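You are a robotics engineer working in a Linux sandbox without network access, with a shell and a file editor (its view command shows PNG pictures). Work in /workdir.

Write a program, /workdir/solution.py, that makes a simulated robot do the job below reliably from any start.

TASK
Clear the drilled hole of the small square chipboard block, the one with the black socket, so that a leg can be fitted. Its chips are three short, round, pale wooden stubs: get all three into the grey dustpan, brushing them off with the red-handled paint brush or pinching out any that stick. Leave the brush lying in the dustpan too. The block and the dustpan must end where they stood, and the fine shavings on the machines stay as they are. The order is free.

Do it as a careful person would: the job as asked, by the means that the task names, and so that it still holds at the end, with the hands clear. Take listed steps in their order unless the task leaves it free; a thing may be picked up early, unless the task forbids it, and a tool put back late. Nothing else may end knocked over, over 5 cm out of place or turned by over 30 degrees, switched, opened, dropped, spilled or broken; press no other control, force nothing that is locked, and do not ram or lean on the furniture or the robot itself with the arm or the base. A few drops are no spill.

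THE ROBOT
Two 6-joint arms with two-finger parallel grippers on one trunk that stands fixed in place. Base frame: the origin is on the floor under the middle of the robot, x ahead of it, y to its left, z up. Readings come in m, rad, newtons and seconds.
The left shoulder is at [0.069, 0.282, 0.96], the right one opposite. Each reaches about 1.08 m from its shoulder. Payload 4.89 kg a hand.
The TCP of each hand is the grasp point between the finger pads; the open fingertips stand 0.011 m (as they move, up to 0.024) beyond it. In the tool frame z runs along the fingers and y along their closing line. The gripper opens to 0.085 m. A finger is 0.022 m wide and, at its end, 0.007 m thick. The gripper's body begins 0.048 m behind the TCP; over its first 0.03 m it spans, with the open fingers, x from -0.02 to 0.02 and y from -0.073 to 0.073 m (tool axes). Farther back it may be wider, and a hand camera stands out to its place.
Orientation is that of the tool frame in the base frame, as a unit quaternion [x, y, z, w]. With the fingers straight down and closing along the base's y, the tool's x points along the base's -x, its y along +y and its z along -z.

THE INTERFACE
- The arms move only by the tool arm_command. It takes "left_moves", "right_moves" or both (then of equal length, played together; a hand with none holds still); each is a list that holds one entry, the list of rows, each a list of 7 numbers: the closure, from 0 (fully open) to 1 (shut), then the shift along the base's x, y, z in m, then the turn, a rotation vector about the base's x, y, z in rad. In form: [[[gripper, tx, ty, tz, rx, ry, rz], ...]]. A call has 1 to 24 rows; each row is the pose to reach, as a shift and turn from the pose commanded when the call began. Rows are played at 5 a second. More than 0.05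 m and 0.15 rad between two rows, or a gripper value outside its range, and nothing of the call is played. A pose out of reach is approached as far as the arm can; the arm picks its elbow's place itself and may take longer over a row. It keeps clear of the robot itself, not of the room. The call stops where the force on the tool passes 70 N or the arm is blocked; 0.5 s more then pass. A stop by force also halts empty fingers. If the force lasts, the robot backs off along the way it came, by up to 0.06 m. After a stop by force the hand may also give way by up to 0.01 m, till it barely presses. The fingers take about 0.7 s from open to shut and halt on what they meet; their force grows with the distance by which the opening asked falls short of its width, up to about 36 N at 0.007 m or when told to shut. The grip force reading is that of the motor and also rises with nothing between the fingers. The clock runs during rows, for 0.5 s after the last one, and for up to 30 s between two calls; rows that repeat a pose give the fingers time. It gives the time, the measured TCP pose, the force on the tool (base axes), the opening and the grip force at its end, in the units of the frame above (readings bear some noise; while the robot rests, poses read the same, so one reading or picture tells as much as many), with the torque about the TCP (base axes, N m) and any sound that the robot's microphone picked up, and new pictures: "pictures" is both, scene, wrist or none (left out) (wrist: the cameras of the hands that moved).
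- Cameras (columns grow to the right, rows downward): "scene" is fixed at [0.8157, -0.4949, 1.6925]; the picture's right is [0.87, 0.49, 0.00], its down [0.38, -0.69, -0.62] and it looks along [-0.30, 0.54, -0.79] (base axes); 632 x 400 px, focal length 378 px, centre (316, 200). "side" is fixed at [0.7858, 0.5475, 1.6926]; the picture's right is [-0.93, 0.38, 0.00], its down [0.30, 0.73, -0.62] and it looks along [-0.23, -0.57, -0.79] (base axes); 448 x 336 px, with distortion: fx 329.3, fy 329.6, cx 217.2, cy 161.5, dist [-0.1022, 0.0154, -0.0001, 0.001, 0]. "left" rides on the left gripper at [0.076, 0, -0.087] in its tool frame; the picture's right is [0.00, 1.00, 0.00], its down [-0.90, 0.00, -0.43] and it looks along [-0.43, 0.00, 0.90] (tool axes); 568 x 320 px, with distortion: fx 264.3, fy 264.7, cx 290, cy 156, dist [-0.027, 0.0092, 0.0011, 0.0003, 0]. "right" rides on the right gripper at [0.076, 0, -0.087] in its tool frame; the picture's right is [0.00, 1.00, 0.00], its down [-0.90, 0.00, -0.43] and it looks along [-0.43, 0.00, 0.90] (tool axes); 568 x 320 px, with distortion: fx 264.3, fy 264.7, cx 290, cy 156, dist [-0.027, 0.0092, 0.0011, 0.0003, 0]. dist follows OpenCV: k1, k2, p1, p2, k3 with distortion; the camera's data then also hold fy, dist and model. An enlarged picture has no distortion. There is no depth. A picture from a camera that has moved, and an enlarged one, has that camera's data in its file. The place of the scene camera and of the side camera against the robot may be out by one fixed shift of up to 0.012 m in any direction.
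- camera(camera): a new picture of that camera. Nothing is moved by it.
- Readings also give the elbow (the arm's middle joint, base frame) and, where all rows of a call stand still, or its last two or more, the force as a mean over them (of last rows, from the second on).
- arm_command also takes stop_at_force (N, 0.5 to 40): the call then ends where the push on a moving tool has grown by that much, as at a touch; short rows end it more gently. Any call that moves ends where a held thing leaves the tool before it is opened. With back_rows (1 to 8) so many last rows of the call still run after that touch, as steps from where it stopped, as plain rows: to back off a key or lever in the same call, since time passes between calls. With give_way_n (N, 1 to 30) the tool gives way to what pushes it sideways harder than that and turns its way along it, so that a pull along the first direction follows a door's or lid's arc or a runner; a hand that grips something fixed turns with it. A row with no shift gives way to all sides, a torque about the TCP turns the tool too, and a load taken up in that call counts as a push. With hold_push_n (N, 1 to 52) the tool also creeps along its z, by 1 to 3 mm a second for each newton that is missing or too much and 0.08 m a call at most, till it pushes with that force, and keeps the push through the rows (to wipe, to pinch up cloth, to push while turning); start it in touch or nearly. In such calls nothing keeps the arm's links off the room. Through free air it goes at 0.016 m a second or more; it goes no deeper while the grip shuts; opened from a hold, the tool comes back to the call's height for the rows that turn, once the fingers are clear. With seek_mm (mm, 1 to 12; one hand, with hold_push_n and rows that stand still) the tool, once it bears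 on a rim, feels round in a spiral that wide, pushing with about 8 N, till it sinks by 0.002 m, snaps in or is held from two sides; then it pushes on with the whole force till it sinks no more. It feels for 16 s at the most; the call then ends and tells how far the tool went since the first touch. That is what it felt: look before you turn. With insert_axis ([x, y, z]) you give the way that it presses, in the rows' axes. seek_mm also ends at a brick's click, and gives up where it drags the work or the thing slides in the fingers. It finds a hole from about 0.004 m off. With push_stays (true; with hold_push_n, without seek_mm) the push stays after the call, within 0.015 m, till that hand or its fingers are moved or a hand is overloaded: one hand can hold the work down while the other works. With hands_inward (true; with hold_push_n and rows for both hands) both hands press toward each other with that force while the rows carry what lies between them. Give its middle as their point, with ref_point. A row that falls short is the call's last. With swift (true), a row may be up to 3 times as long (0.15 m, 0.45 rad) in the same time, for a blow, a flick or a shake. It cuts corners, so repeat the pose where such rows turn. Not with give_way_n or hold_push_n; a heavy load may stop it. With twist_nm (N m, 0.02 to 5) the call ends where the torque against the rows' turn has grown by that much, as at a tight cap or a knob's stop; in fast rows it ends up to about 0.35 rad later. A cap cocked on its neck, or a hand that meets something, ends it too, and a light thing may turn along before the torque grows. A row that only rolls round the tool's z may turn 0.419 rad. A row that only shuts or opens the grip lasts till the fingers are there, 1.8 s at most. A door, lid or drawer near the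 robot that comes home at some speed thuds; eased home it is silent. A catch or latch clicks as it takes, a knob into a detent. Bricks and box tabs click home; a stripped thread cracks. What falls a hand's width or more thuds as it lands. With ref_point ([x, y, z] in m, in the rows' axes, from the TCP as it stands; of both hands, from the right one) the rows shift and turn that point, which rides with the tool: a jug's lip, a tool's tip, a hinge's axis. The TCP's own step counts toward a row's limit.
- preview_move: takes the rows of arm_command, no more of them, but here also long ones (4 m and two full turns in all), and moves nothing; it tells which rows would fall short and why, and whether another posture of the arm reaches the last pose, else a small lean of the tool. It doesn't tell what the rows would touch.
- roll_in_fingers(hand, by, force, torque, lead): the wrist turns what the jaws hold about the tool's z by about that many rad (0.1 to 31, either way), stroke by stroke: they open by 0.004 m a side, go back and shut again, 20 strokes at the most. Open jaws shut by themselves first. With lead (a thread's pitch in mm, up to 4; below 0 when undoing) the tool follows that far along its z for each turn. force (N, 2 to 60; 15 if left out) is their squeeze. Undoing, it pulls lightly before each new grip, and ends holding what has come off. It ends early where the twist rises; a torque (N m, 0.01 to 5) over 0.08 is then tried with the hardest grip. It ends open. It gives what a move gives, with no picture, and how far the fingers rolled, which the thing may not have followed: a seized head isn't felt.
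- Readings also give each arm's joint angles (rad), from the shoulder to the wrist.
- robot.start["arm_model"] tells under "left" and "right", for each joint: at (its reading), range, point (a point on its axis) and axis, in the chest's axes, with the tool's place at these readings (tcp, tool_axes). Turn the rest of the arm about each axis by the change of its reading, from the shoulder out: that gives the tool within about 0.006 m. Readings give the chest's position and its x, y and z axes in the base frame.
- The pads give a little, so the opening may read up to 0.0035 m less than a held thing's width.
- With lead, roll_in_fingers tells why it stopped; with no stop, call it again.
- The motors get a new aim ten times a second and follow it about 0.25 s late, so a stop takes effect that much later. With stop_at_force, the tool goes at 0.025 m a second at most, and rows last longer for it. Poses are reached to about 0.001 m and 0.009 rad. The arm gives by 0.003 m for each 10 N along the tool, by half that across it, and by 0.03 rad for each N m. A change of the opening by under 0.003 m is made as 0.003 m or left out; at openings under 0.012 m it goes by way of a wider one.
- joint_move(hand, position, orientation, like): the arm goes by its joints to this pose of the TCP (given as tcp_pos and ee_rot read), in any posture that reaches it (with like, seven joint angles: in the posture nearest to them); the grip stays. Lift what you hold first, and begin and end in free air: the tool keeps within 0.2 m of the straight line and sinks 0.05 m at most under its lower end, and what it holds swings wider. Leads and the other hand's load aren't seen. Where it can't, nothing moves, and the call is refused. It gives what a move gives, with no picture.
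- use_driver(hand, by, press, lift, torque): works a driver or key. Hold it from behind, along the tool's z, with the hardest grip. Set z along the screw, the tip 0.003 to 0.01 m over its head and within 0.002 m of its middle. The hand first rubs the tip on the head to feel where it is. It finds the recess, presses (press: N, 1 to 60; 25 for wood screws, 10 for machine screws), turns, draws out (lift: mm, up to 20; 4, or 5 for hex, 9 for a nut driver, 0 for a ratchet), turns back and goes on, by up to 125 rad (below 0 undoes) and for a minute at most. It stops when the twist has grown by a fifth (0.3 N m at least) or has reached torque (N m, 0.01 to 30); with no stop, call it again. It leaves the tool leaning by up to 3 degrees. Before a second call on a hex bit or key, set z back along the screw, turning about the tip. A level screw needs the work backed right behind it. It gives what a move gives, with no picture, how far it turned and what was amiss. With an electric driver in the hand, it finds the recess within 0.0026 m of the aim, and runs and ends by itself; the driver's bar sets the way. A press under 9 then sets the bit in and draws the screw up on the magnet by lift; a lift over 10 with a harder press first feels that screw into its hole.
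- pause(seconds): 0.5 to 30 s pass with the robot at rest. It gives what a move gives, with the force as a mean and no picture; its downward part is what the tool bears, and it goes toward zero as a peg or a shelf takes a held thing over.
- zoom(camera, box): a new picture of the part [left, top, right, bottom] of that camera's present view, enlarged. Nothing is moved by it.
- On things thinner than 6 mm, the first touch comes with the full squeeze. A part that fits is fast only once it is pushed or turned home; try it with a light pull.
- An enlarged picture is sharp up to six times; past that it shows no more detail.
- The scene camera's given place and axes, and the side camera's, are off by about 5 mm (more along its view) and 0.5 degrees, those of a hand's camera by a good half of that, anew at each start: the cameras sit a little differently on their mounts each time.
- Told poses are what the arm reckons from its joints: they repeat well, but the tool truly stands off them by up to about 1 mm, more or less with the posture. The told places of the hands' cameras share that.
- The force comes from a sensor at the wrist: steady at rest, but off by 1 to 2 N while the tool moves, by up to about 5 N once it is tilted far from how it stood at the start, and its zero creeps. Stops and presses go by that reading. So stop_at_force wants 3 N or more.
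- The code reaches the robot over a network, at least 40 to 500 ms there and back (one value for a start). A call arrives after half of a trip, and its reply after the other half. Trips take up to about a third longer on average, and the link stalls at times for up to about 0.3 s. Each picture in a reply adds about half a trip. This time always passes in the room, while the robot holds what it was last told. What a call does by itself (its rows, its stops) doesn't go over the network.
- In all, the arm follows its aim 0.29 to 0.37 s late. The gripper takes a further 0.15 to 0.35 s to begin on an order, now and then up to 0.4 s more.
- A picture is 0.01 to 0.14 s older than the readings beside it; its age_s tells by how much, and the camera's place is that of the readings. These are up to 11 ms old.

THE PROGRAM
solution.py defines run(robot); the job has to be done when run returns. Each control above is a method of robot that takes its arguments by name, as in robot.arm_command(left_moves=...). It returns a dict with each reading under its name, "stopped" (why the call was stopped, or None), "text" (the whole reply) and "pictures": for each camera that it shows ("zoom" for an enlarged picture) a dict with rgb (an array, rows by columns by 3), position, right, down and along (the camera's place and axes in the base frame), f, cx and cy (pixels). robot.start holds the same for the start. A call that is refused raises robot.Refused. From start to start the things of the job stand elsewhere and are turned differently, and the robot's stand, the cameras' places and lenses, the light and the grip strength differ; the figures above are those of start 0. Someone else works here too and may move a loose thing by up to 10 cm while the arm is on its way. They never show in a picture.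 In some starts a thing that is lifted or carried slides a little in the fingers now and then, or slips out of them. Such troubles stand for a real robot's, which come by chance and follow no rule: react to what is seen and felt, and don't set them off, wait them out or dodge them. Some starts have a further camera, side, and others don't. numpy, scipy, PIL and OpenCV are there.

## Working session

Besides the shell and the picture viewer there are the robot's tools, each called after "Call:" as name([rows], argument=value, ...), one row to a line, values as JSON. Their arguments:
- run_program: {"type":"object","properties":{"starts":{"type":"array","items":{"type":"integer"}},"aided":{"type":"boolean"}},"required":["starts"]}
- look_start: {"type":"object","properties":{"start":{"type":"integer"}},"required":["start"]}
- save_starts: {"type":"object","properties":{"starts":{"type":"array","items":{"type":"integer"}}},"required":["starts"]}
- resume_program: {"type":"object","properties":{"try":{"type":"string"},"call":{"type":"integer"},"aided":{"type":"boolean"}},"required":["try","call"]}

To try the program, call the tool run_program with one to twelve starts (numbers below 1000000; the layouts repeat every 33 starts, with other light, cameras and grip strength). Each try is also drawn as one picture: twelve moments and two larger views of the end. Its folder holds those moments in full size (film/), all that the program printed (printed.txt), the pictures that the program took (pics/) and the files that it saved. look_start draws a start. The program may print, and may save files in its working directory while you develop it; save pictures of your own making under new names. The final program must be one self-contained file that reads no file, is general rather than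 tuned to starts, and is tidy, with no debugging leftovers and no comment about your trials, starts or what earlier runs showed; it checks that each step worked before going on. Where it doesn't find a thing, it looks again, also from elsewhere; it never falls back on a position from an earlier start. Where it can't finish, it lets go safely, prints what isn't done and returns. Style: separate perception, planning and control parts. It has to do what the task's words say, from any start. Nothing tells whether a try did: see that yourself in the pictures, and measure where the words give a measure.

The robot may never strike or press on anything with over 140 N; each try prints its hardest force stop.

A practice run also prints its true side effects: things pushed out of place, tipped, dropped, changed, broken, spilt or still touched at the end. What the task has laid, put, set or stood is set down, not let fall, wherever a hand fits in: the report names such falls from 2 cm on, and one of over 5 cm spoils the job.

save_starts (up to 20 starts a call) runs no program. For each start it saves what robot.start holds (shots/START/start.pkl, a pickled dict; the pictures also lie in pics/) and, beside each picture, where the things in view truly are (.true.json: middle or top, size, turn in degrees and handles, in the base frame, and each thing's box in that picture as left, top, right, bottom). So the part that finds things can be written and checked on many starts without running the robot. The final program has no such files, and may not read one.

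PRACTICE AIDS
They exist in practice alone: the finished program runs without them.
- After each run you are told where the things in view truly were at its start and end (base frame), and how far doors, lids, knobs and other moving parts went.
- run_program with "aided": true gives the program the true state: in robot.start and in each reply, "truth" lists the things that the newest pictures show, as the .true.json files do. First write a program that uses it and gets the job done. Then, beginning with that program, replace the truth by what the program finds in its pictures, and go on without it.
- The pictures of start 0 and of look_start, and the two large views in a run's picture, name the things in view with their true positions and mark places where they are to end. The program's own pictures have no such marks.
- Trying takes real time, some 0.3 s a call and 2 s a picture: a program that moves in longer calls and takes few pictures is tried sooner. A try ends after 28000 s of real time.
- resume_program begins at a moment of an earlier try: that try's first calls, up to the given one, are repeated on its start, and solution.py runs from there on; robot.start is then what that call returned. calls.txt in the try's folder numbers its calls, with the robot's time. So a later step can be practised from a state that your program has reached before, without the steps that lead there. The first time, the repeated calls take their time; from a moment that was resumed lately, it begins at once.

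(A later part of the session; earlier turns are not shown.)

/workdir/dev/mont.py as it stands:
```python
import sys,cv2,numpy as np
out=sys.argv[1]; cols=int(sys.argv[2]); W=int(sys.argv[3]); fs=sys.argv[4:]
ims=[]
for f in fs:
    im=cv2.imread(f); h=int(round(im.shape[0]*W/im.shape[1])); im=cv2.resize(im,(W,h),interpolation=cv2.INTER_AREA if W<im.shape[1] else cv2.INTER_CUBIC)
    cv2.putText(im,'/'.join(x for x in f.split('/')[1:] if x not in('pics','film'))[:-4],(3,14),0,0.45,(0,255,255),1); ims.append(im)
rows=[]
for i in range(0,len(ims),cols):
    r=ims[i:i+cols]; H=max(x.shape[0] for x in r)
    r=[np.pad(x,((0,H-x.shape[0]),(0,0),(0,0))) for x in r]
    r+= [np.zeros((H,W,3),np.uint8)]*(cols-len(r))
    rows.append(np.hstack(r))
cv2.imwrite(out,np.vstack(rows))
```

Call:
run_program(starts=[300,301,302,303,304,305,306,307,308,309,310,311])

```text
start 300: the program ran to its end; ended at 325 s after 147 calls; force stops 0; side effects: none; picture: runs/037_start300/film.png
truly, at the start (base frame, m): wooden dowel middle [0.72, 0.394, 0.939], turned -90.0 degrees; dustpan top [0.67, 0.084, 0.905], turned -90.0 degrees; wooden dowel middle [0.72, 0.354, 0.923], turned -90.0 degrees; wooden dowel middle [0.68, 0.394, 0.923], turned -90.0 degrees; oil brush middle [0.766, -0.207, 0.908], turned -16.0 degrees; leg socket middle [0.72, 0.394, 0.925], slid to 0.0 (shut 0.0, open 0.012); leg block middle [0.72, 0.394, 0.909], turned -90.0 degrees; dustpan middle [0.67, 0.122, 0.932], turned -90.0 degrees
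truly, at the end (base frame, m): wooden dowel middle [0.572, 0.074, 0.909], turned 26.0 degrees; dustpan top [0.668, 0.082, 0.905], turned -90.0 degrees; wooden dowel middle [0.749, 0.044, 0.909], turned 47.0 degrees; wooden dowel middle [0.643, 0.091, 0.909], turned 14.0 degrees; oil brush middle [0.684, 0.056, 0.912], turned -140.0 degrees; leg socket middle [0.72, 0.394, 0.925], slid to 0.0 (shut 0.0, open 0.012); leg block middle [0.72, 0.394, 0.909], turned -90.0 degrees; pine filler strip middle [0.615, -0.326, 0.909], turned -93.0 degrees
truly, parts that move: leg socket slides from 0 (shut) to 12 (open) mm: 0 at the start, 0 to 0 on the way, 0 at the end; hinge borer switch turns from 0 (shut) to 50 (open) degrees: -0 at the start, -0 to -0 on the way, -0 at the end; arbor press ram slides from 0 (shut) to 68 (open) mm: -0 at the start, -0 to -0 on the way, -0 at the end; cup bit turns from 0 (shut) to 360 (open) degrees: 0 at the start, 0 to 0 on the way, 0 at the end; hinge borer head slides from 0 (shut) to 75 (open) mm: -0 at the start, -0 to -0 on the way, -0 at the end; sanding disc turns from 0 (shut) to 360 (open) degrees: 0 at the start, 0 to 0 on the way, 0 at the end; arbor press lever turns from 0 (shut) to 70 (open) degrees: -0 at the start, -0 to -0 on the way, -0 at the end; disc sander switch turns from 0 (shut) to 50 (open) degrees: -0 at the start, -0 to -0 on the way, -0 at the end
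Setback: the thing is not where it was seen.
The stubs and the brush lie in the dustpan.

start 301: the program ran to its end; ended at 374 s after 145 calls; force stops 0; side effects: none; picture: runs/037_start301/film.png
truly, at the start (base frame, m): wooden dowel middle [0.77, 0.226, 0.939], turned -90.0 degrees; dustpan top [0.72, -0.084, 0.905], turned -90.0 degrees; wooden dowel middle [0.77, 0.186, 0.923], turned -90.0 degrees; wooden dowel middle [0.73, 0.226, 0.923], turned -90.0 degrees; oil brush middle [0.869, -0.316, 0.908], turned 176.0 degrees; dustpan middle [0.72, -0.046, 0.932], turned -90.0 degrees; leg socket middle [0.77, 0.226, 0.925], slid to 0.0 (shut 0.0, open 0.012); pine filler strip middle [0.665, -0.494, 0.909], turned -93.0 degrees; leg block middle [0.77, 0.226, 0.909], turned -90.0 degrees
truly, at the end (base frame, m): wooden dowel middle [0.654, -0.069, 0.909], turned 74.0 degrees; dustpan top [0.719, -0.086, 0.905], turned -90.0 degrees; wooden dowel middle [0.778, -0.129, 0.909], turned 46.0 degrees; wooden dowel middle [0.71, -0.027, 0.908], turned 81.0 degrees; oil brush middle [0.72, -0.114, 0.913], turned -137.0 degrees; pine filler strip middle [0.665, -0.494, 0.909], turned -93.0 degrees
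truly, parts that move: leg socket slides from 0 (shut) to 12 (open) mm: 0 at the start, 0 to 0 on the way, 0 at the end; hinge borer switch turns from 0 (shut) to 50 (open) degrees: -0 at the start, -0 to -0 on the way, -0 at the end; arbor press ram slides from 0 (shut) to 68 (open) mm: -0 at the start, -0 to -0 on the way, -0 at the end; cup bit turns from 0 (shut) to 360 (open) degrees: 0 at the start, 0 to 0 on the way, 0 at the end; sanding disc turns from 0 (shut) to 360 (open) degrees: 0 at the start, 0 to 0 on the way, 0 at the end; arbor press lever turns from 0 (shut) to 70 (open) degrees: -0 at the start, -0 to -0 on the way, -0 at the end; disc sander switch turns from 0 (shut) to 50 (open) degrees: -0 at the start, -0 to -0 on the way, -0 at the end
Setback: the thing is not where it was seen.
The stubs and the brush lie in the dustpan.

start 302: the program ran to its end; ended at 325 s after 133 calls; force stops 0; side effects: none; picture: runs/037_start302/film.png
truly, at the start (base frame, m): wooden dowel middle [0.82, 0.32, 0.939], turned -90.0 degrees; dustpan top [0.77, 0.01, 0.905], turned -90.0 degrees; wooden dowel middle [0.82, 0.28, 0.923], turned -90.0 degrees; wooden dowel middle [0.78, 0.32, 0.923], turned -90.0 degrees; oil brush middle [0.865, -0.269, 0.908], turned -164.0 degrees; leg socket middle [0.82, 0.32, 0.925], slid to 0.0 (shut 0.0, open 0.012); leg block middle [0.82, 0.32, 0.909], turned -90.0 degrees
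truly, at the end (base frame, m): wooden dowel middle [0.719, 0.024, 0.909], turned 88.0 degrees; dustpan top [0.768, 0.006, 0.905], turned -90.0 degrees; wooden dowel middle [0.849, -0.017, 0.909], turned 47.0 degrees; wooden dowel middle [0.758, 0.012, 0.909], turned 17.0 degrees; oil brush middle [0.766, -0.021, 0.912], turned -140.0 degrees
truly, parts that move: leg socket slides from 0 (shut) to 12 (open) mm: 0 at the start, 0 to 0 on the way, 0 at the end; hinge borer switch turns from 0 (shut) to 50 (open) degrees: -0 at the start, -0 to -0 on the way, -0 at the end; cup bit turns from 0 (shut) to 360 (open) degrees: 0 at the start, 0 to 0 on the way, 0 at the end; hinge borer head slides from 0 (shut) to 75 (open) mm: -0 at the start, -0 to -0 on the way, -0 at the end; arbor press ram slides from 0 (shut) to 68 (open) mm: -0 at the start, -0 to -0 on the way, -0 at the end; sanding disc turns from 0 (shut) to 360 (open) degrees: 0 at the start, 0 to 0 on the way, 0 at the end; arbor press lever turns from 0 (shut) to 70 (open) degrees: -0 at the start, -0 to -0 on the way, -0 at the end; disc sander switch turns from 0 (shut) to 50 (open) degrees: -0 at the start, -0 to -0 on the way, -0 at the end
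The stubs and the brush lie in the dustpan.

start 303: the program ran to its end; ended at 454 s after 212 calls; force stops 0; side effects: none; picture: runs/037_start303/film.png
truly, at the start (base frame, m): wooden dowel middle [0.72, 0.389, 0.939], turned -90.0 degrees; dustpan top [0.67, 0.079, 0.905], turned -90.0 degrees; wooden dowel middle [0.72, 0.349, 0.923], turned -90.0 degrees; wooden dowel middle [0.68, 0.389, 0.923], turned -90.0 degrees; oil brush middle [0.838, -0.126, 0.908], turned -179.0 degrees; leg socket middle [0.72, 0.389, 0.925], slid to 0.0 (shut 0.0, open 0.012); dustpan middle [0.67, 0.117, 0.932], turned -90.0 degrees; leg block middle [0.72, 0.389, 0.909], turned -90.0 degrees
truly, at the end (base frame, m): wooden dowel middle [0.621, 0.076, 0.909], turned -27.0 degrees; dustpan top [0.668, 0.079, 0.905], turned -90.0 degrees; wooden dowel middle [0.695, 0.112, 0.908], turned 90.0 degrees; wooden dowel middle [0.658, 0.106, 0.908], turned 104.0 degrees; oil brush middle [0.688, 0.052, 0.912], turned -140.0 degrees; leg socket middle [0.721, 0.391, 0.925], slid to 0.0 (shut 0.0, open 0.012); pine filler strip middle [0.615, -0.331, 0.909], turned -93.0 degrees; leg block middle [0.721, 0.391, 0.909], turned -91.0 degrees
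truly, parts that move: leg socket slides from 0 (shut) to 12 (open) mm: 0 at the start, 0 to 0 on the way, 0 at the end; hinge borer switch turns from 0 (shut) to 50 (open) degrees: -0 at the start, -0 to -0 on the way, -0 at the end; cup bit turns from 0 (shut) to 360 (open) degrees: 0 at the start, 0 to 0 on the way, 0 at the end; hinge borer head slides from 0 (shut) to 75 (open) mm: -0 at the start, -0 to -0 on the way, -0 at the end; arbor press ram slides from 0 (shut) to 68 (open) mm: -0 at the start, -0 to -0 on the way, -0 at the end; sanding disc turns from 0 (shut) to 360 (open) degrees: 0 at the start, 0 to 0 on the way, 0 at the end; arbor press lever turns from 0 (shut) to 70 (open) degrees: -0 at the start, -0 to -0 on the way, -0 at the end; disc sander switch turns from 0 (shut) to 50 (open) degrees: -0 at the start, -0 to -0 on the way, -0 at the end
Setback: the left hand lost what it held.
Setback: the left hand lost what it held.
Setback: the left hand lost what it held.
Setback: the thing is not where it was seen.
The stubs and the brush lie in the dustpan.

start 304: the program ran to its end; ended at 361 s after 149 calls; force stops 0; side effects: none; picture: runs/037_start304/film.png
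truly, at the start (base frame, m): wooden dowel middle [0.77, 0.304, 0.939], turned -90.0 degrees; dustpan top [0.72, -0.006, 0.905], turned -90.0 degrees; wooden dowel middle [0.77, 0.264, 0.923], turned -90.0 degrees; wooden dowel middle [0.73, 0.304, 0.923], turned -90.0 degrees; oil brush middle [0.829, -0.226, 0.908], turned 22.0 degrees; leg socket middle [0.77, 0.304, 0.925], slid to 0.0 (shut 0.0, open 0.012); leg block middle [0.77, 0.304, 0.909], turned -90.0 degrees; dustpan middle [0.72, 0.032, 0.932], turned -90.0 degrees
truly, at the end (base frame, m): wooden dowel middle [0.626, 0.038, 0.908], turned 108.0 degrees; dustpan top [0.718, -0.01, 0.905], turned -89.0 degrees; wooden dowel middle [0.691, 0.01, 0.909], turned 45.0 degrees; wooden dowel middle [0.653, 0.049, 0.908], turned 83.0 degrees; oil brush middle [0.718, -0.036, 0.912], turned -138.0 degrees; pine filler strip middle [0.665, -0.416, 0.909], turned -93.0 degrees; leg socket middle [0.773, 0.304, 0.925], slid to 0.0 (shut 0.0, open 0.012); leg block middle [0.773, 0.304, 0.909], turned -91.0 degrees
truly, parts that move: leg socket slides from 0 (shut) to 12 (open) mm: 0 at the start, 0 to 0 on the way, 0 at the end; hinge borer switch turns from 0 (shut) to 50 (open) degrees: -0 at the start, -0 to -0 on the way, -0 at the end; cup bit turns from 0 (shut) to 360 (open) degrees: 0 at the start, 0 to 0 on the way, 0 at the end; arbor press ram slides from 0 (shut) to 68 (open) mm: -0 at the start, -0 to -0 on the way, -0 at the end; hinge borer head slides from 0 (shut) to 75 (open) mm: -0 at the start, -0 to -0 on the way, -0 at the end; sanding disc turns from 0 (shut) to 360 (open) degrees: 0 at the start, 0 to 0 on the way, 0 at the end; arbor press lever turns from 0 (shut) to 70 (open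) degrees: -0 at the start, -0 to -0 on the way, -0 at the end; disc sander switch turns from 0 (shut) to 50 (open) degrees: -0 at the start, -0 to -0 on the way, -0 at the end
The stubs and the brush lie in the dustpan.

start 305: the program ran to its end; ended at 500 s after 193 calls; force stops 0; side effects: none; picture: runs/037_start305/film.png
truly, at the start (base frame, m): wooden dowel middle [0.77, 0.288, 0.939], turned -90.0 degrees; dustpan top [0.72, -0.022, 0.905], turned -90.0 degrees; wooden dowel middle [0.77, 0.248, 0.923], turned -90.0 degrees; wooden dowel middle [0.73, 0.288, 0.923], turned -90.0 degrees; oil brush middle [0.708, -0.259, 0.908], turned 156.0 degrees; dustpan middle [0.72, 0.016, 0.932], turned -90.0 degrees; pine filler strip middle [0.665, -0.432, 0.909], turned -93.0 degrees; leg socket middle [0.77, 0.288, 0.925], slid to 0.0 (shut 0.0, open 0.012); leg block middle [0.77, 0.288, 0.909], turned -90.0 degrees
truly, at the end (base frame, m): wooden dowel middle [0.679, -0.081, 0.909], turned 127.0 degrees; dustpan top [0.72, -0.023, 0.905], turned -90.0 degrees; wooden dowel middle [0.719, 0.011, 0.908], turned 90.0 degrees; wooden dowel middle [0.698, -0.077, 0.909], turned 99.0 degrees; oil brush middle [0.729, -0.059, 0.913], turned -46.0 degrees; pine filler strip middle [0.665, -0.432, 0.909], turned -93.0 degrees
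truly, parts that move: leg socket slides from 0 (shut) to 12 (open) mm: 0 at the start, 0 to 0 on the way, 0 at the end; hinge borer switch turns from 0 (shut) to 50 (open) degrees: -0 at the start, -0 to -0 on the way, -0 at the end; arbor press ram slides from 0 (shut) to 68 (open) mm: -0 at the start, -0 to -0 on the way, -0 at the end; cup bit turns from 0 (shut) to 360 (open) degrees: 0 at the start, 0 to 0 on the way, 0 at the end; sanding disc turns from 0 (shut) to 360 (open) degrees: 0 at the start, 0 to 0 on the way, 0 at the end; arbor press lever turns from 0 (shut) to 70 (open) degrees: -0 at the start, -0 to -0 on the way, -0 at the end; disc sander switch turns from 0 (shut) to 50 (open) degrees: -0 at the start, -0 to -0 on the way, -0 at the end; hinge borer head slides from 0 (shut) to 75 (open) mm: -0 at the start, -0 to -0 on the way, -0 at the end
The stubs and the brush lie in the dustpan.

start 306: the program ran to its end; ended at 403 s after 145 calls; force stops 0; side effects: none; picture: runs/037_start306/film.png
truly, at the start (base frame, m): wooden dowel middle [0.82, 0.366, 0.939], turned -90.0 degrees; dustpan top [0.77, 0.056, 0.905], turned -90.0 degrees; wooden dowel middle [0.82, 0.326, 0.923], turned -90.0 degrees; wooden dowel middle [0.78, 0.366, 0.923], turned -90.0 degrees; oil brush middle [0.82, -0.208, 0.908], turned 111.0 degrees
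truly, at the end (base frame, m): wooden dowel middle [0.755, 0.071, 0.909], turned 36.0 degrees; dustpan top [0.769, 0.058, 0.905], turned -89.0 degrees; wooden dowel middle [0.821, 0.063, 0.909], turned 47.0 degrees; wooden dowel middle [0.772, 0.06, 0.909], turned 10.0 degrees; oil brush middle [0.765, 0.011, 0.913], turned -36.0 degrees
truly, parts that move: leg socket slides from 0 (shut) to 12 (open) mm: 0 at the start, 0 to 0 on the way, 0 at the end; hinge borer switch turns from 0 (shut) to 50 (open) degrees: -0 at the start, -0 to -0 on the way, -0 at the end; cup bit turns from 0 (shut) to 360 (open) degrees: 0 at the start, 0 to 0 on the way, 0 at the end; hinge borer head slides from 0 (shut) to 75 (open) mm: -0 at the start, -0 to -0 on the way, -0 at the end; sanding disc turns from 0 (shut) to 360 (open) degrees: 0 at the start, 0 to 0 on the way, 0 at the end; arbor press lever turns from 0 (shut) to 70 (open) degrees: -0 at the start, -0 to -0 on the way, -0 at the end; arbor press ram slides from 0 (shut) to 68 (open) mm: -0 at the start, -0 to -0 on the way, -0 at the end; disc sander switch turns from 0 (shut) to 50 (open) degrees: -0 at the start, -0 to -0 on the way, -0 at the end
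Setback: the left hand lost what it held.
The stubs and the brush lie in the dustpan.

start 307: the program ran to its end; ended at 369 s after 153 calls; force stops 0; side effects: none; picture: runs/037_start307/film.png
truly, at the start (base frame, m): wooden dowel middle [0.82, 0.3, 0.939], turned -90.0 degrees; dustpan top [0.77, -0.01, 0.905], turned -90.0 degrees; wooden dowel middle [0.82, 0.26, 0.923], turned -90.0 degrees; wooden dowel middle [0.78, 0.3, 0.923], turned -90.0 degrees; oil brush middle [0.804, -0.266, 0.908], turned 2.0 degrees; leg socket middle [0.82, 0.3, 0.925], slid to 0.0 (shut 0.0, open 0.012); leg block middle [0.82, 0.3, 0.909], turned -90.0 degrees
truly, at the end (base frame, m): wooden dowel middle [0.851, -0.04, 0.909], turned 44.0 degrees; dustpan top [0.767, -0.011, 0.905], turned -90.0 degrees; wooden dowel middle [0.824, -0.009, 0.909], turned 44.0 degrees; wooden dowel middle [0.767, 0.005, 0.909], turned 102.0 degrees; oil brush middle [0.776, -0.061, 0.913], turned -28.0 degrees
truly, parts that move: leg socket slides from 0 (shut) to 12 (open) mm: 0 at the start, 0 to 0 on the way, 0 at the end; hinge borer switch turns from 0 (shut) to 50 (open) degrees: -0 at the start, -0 to -0 on the way, -0 at the end; cup bit turns from 0 (shut) to 360 (open) degrees: 0 at the start, 0 to 0 on the way, 0 at the end; hinge borer head slides from 0 (shut) to 75 (open) mm: -0 at the start, -0 to -0 on the way, -0 at the end; arbor press ram slides from 0 (shut) to 68 (open) mm: -0 at the start, -0 to -0 on the way, -0 at the end; sanding disc turns from 0 (shut) to 360 (open) degrees: 0 at the start, 0 to 0 on the way, 0 at the end; arbor press lever turns from 0 (shut) to 70 (open) degrees: -0 at the start, -0 to -0 on the way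, -0 at the end; disc sander switch turns from 0 (shut) to 50 (open) degrees: -0 at the start, -0 to -0 on the way, -0 at the end
The stubs and the brush lie in the dustpan.

start 308: the program ran to its end; ended at 280 s after 127 calls; force stops 0; side effects: none; picture: runs/037_start308/film.png
truly, at the start (base frame, m): wooden dowel middle [0.77, 0.357, 0.939], turned -90.0 degrees; dustpan top [0.72, 0.047, 0.905], turned -90.0 degrees; wooden dowel middle [0.77, 0.317, 0.923], turned -90.0 degrees; wooden dowel middle [0.73, 0.357, 0.923], turned -90.0 degrees; oil brush middle [0.712, -0.182, 0.908], turned -146.0 degrees; leg socket middle [0.77, 0.357, 0.925], slid to 0.0 (shut 0.0, open 0.012); leg block middle [0.77, 0.357, 0.909], turned -90.0 degrees; dustpan middle [0.72, 0.085, 0.932], turned -90.0 degrees; pine filler strip middle [0.665, -0.363, 0.909], turned -93.0 degrees
truly, at the end (base frame, m): wooden dowel middle [0.673, 0.064, 0.909], turned 100.0 degrees; dustpan top [0.716, 0.045, 0.905], turned -90.0 degrees; wooden dowel middle [0.768, 0.05, 0.909], turned 91.0 degrees; wooden dowel middle [0.715, 0.058, 0.909], turned 141.0 degrees; oil brush middle [0.708, -0.002, 0.913], turned -36.0 degrees; leg socket middle [0.77, 0.358, 0.925], slid to 0.0 (shut 0.0, open 0.012); pine filler strip middle [0.665, -0.363, 0.909], turned -93.0 degrees; leg block middle [0.77, 0.358, 0.909], turned -90.0 degrees
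truly, parts that move: leg socket slides from 0 (shut) to 12 (open) mm: 0 at the start, 0 to 0 on the way, 0 at the end; hinge borer switch turns from 0 (shut) to 50 (open) degrees: -0 at the start, -0 to -0 on the way, -0 at the end; hinge borer head slides from 0 (shut) to 75 (open) mm: -0 at the start, -0 to -0 on the way, -0 at the end; cup bit turns from 0 (shut) to 360 (open) degrees: 0 at the start, 0 to 0 on the way, 0 at the end; sanding disc turns from 0 (shut) to 360 (open) degrees: 0 at the start, 0 to 0 on the way, 0 at the end; arbor press lever turns from 0 (shut) to 70 (open) degrees: -0 at the start, -0 to -0 on the way, -0 at the end; arbor press ram slides from 0 (shut) to 68 (open) mm: -0 at the start, -0 to -0 on the way, -0 at the end; disc sander switch turns from 0 (shut) to 50 (open) degrees: -0 at the start, -0 to -0 on the way, -0 at the end
The stubs and the brush lie in the dustpan.

start 309: the program ran to its end; ended at 302 s after 133 calls; force stops 0; side effects: none; picture: runs/037_start309/film.png
truly, at the start (base frame, m): wooden dowel middle [0.77, 0.267, 0.939], turned -90.0 degrees; dustpan top [0.72, -0.043, 0.905], turned -90.0 degrees; wooden dowel middle [0.77, 0.227, 0.923], turned -90.0 degrees; wooden dowel middle [0.73, 0.267, 0.923], turned -90.0 degrees; oil brush middle [0.813, -0.315, 0.908], turned -155.0 degrees; dustpan middle [0.72, -0.005, 0.932], turned -90.0 degrees; pine filler strip middle [0.665, -0.453, 0.909], turned -93.0 degrees; leg socket middle [0.77, 0.267, 0.925], slid to 0.0 (shut 0.0, open 0.012); leg block middle [0.77, 0.267, 0.909], turned -90.0 degrees
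truly, at the end (base frame, m): wooden dowel middle [0.679, -0.026, 0.909], turned 85.0 degrees; dustpan top [0.719, -0.044, 0.905], turned -90.0 degrees; wooden dowel middle [0.776, -0.082, 0.909], turned 48.0 degrees; wooden dowel middle [0.698, -0.023, 0.908], turned 99.0 degrees; oil brush middle [0.718, -0.07, 0.912], turned -139.0 degrees; pine filler strip middle [0.665, -0.453, 0.909], turned -93.0 degrees
truly, parts that move: leg socket slides from 0 (shut) to 12 (open) mm: 0 at the start, 0 to 0 on the way, 0 at the end; hinge borer switch turns from 0 (shut) to 50 (open) degrees: -0 at the start, -0 to -0 on the way, -0 at the end; hinge borer lever turns from 0 (shut) to 45 (open) degrees: -0 at the start, -0 to -0 on the way, -0 at the end; cup bit turns from 0 (shut) to 360 (open) degrees: 0 at the start, 0 to 0 on the way, 0 at the end; hinge borer head slides from 0 (shut) to 75 (open) mm: -0 at the start, -0 to -0 on the way, -0 at the end; arbor press ram slides from 0 (shut) to 68 (open) mm: -0 at the start, -0 to -0 on the way, -0 at the end; arbor press lever turns from 0 (shut) to 70 (open) degrees: -0 at the start, -0 to -0 on the way, -0 at the end; sanding disc turns from 0 (shut) to 360 (open) degrees: 0 at the start, 0 to 0 on the way, 0 at the end
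The stubs and the brush lie in the dustpan.

start 310: the program ran to its end; ended at 355 s after 151 calls; force stops 0; side effects: none; picture: runs/037_start310/film.png
truly, at the start (base frame, m): wooden dowel middle [0.82, 0.316, 0.939], turned -90.0 degrees; dustpan top [0.77, 0.018, 0.905], turned -98.0 degrees; wooden dowel middle [0.82, 0.276, 0.923], turned -90.0 degrees; wooden dowel middle [0.78, 0.316, 0.923], turned -90.0 degrees; oil brush middle [0.963, -0.261, 0.908], turned 172.0 degrees
truly, at the end (base frame, m): wooden dowel middle [0.706, 0.046, 0.908], turned -101.0 degrees; dustpan top [0.769, 0.018, 0.905], turned -99.0 degrees; wooden dowel middle [0.849, -0.021, 0.909], turned 36.0 degrees; wooden dowel middle [0.749, 0.038, 0.908], turned 46.0 degrees; oil brush middle [0.769, -0.009, 0.912], turned -146.0 degrees
truly, parts that move: leg socket slides from 0 (shut) to 12 (open) mm: 0 at the start, 0 to 0 on the way, 0 at the end; hinge borer lever turns from 0 (shut) to 45 (open) degrees: -0 at the start, -0 to -0 on the way, -0 at the end; hinge borer switch turns from 0 (shut) to 50 (open) degrees: -0 at the start, -0 to -0 on the way, -0 at the end; cup bit turns from 0 (shut) to 360 (open) degrees: 0 at the start, 0 to 0 on the way, 0 at the end; arbor press ram slides from 0 (shut) to 68 (open) mm: -0 at the start, -0 to -0 on the way, -0 at the end; hinge borer head slides from 0 (shut) to 75 (open) mm: -0 at the start, -0 to -0 on the way, -0 at the end; sanding disc turns from 0 (shut) to 360 (open) degrees: 0 at the start, 0 to 0 on the way, 0 at the end; arbor press lever turns from 0 (shut) to 70 (open) degrees: -0 at the start, -0 to -0 on the way, -0 at the end
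Setback: the thing is not where it was seen.
The stubs and the brush lie in the dustpan.

start 311: the program ran to its end; ended at 296 s after 129 calls; force stops 0; side effects: none; picture: runs/037_start311/film.png
truly, at the start (base frame, m): wooden dowel middle [0.82, 0.299, 0.939], turned -90.0 degrees; dustpan top [0.77, -0.011, 0.905], turned -90.0 degrees; wooden dowel middle [0.82, 0.259, 0.923], turned -90.0 degrees; wooden dowel middle [0.78, 0.299, 0.923], turned -90.0 degrees; oil brush middle [0.898, -0.252, 0.908], turned 33.0 degrees; dustpan middle [0.77, 0.027, 0.932], turned -90.0 degrees; pine filler strip middle [0.715, -0.421, 0.909], turned -93.0 degrees; leg socket middle [0.82, 0.299, 0.925], slid to 0.0 (shut 0.0, open 0.012); leg block middle [0.82, 0.299, 0.909], turned -90.0 degrees
truly, at the end (base frame, m): wooden dowel middle [0.708, -0.011, 0.909], turned -174.0 degrees; dustpan top [0.768, -0.012, 0.905], turned -90.0 degrees; wooden dowel middle [0.825, -0.05, 0.909], turned 47.0 degrees; wooden dowel middle [0.752, -0.01, 0.909], turned 6.0 degrees; oil brush middle [0.767, -0.038, 0.912], turned -139.0 degrees; pine filler strip middle [0.715, -0.421, 0.909], turned -93.0 degrees
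truly, parts that move: leg socket slides from 0 (shut) to 12 (open) mm: 0 at the start, 0 to 0 on the way, 0 at the end; hinge borer switch turns from 0 (shut) to 50 (open) degrees: -0 at the start, -0 to -0 on the way, -0 at the end; cup bit turns from 0 (shut) to 360 (open) degrees: 0 at the start, 0 to 0 on the way, 0 at the end; arbor press ram slides from 0 (shut) to 68 (open) mm: -0 at the start, -0 to -0 on the way, -0 at the end; hinge borer head slides from 0 (shut) to 75 (open) mm: -0 at the start, -0 to -0 on the way, -0 at the end; sanding disc turns from 0 (shut) to 360 (open) degrees: 0 at the start, 0 to 0 on the way, 0 at the end; arbor press lever turns from 0 (shut) to 70 (open) degrees: -0 at the start, -0 to -0 on the way, -0 at the end; disc sander switch turns from 0 (shut) to 50 (open) degrees: -0 at the start, -0 to -0 on the way, -0 at the end
The stubs and the brush lie in the dustpan.
```

```bash
cd /workdir; ls runs/037_start303 runs/037_start303/film; ls runs/037_start303/pics | tail -5
```

```text
runs/037_start303:
calls.txt
film
film.png
pics
printed.txt
solution.py

runs/037_start303/film:
00_0s.png
01_23s.png
02_54s.png
03_78s.png
04_108s.png
05_132s.png
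06_175s.png
07_211s.png
08_263s.png
09_315s.png
10_396s.png
11_454s.png
243_left.png
246_left.json
246_left.png
248_left.json
248_left.png
```

View /workdir/runs/037_start303/film.png

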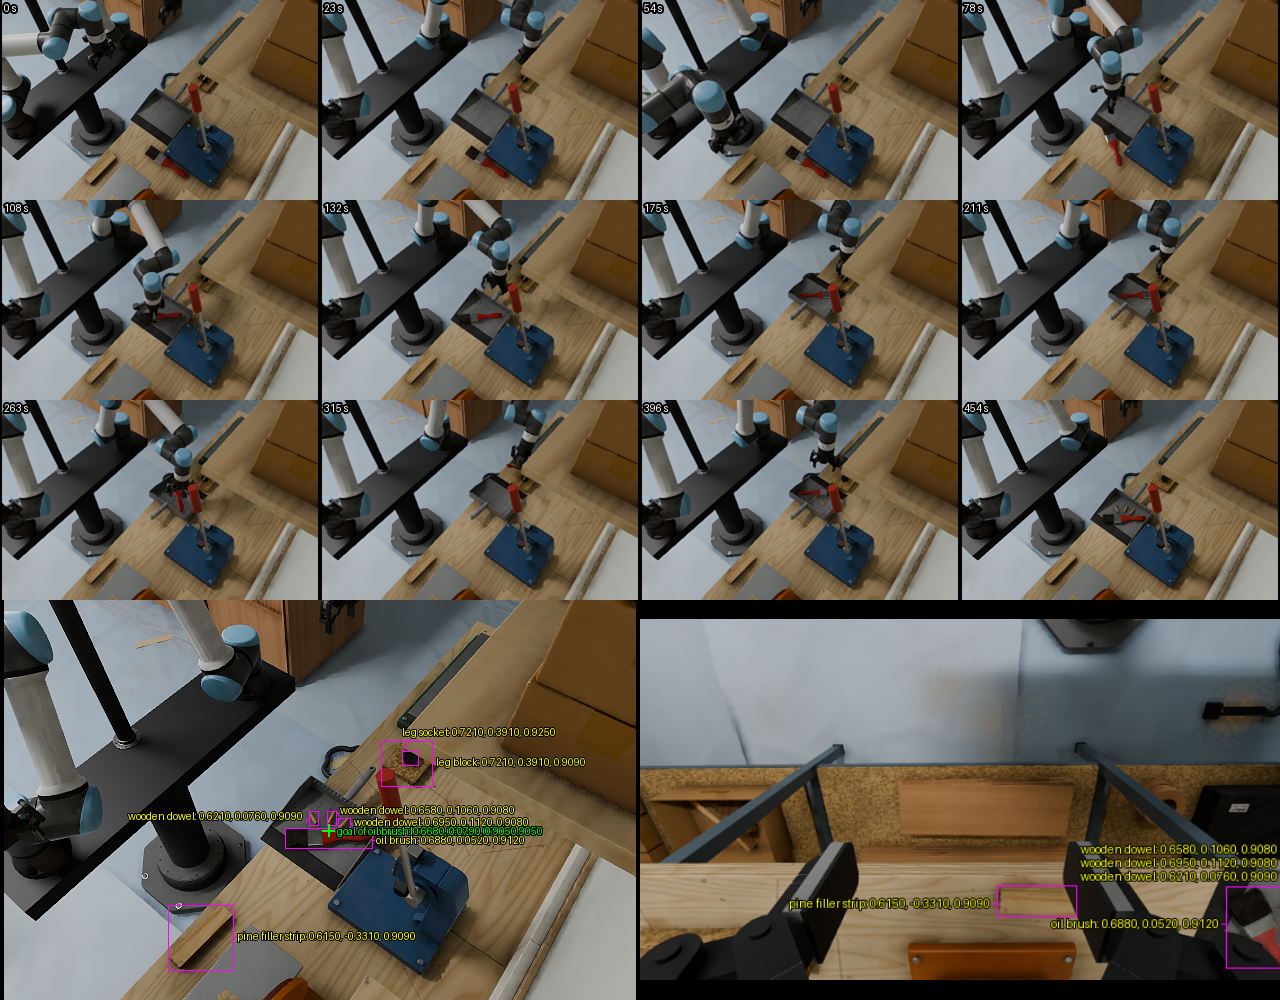

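```bash
cd /workdir; python3 dev/mont.py /tmp/m2.png 3 480 $(for n in 300 301 302 303 304 305 306 307 308 309 310 311; do ls runs/037_start$n/pics/*_left.png | sort | tail -3 | head -1; done)
```

```text
(no output)
```

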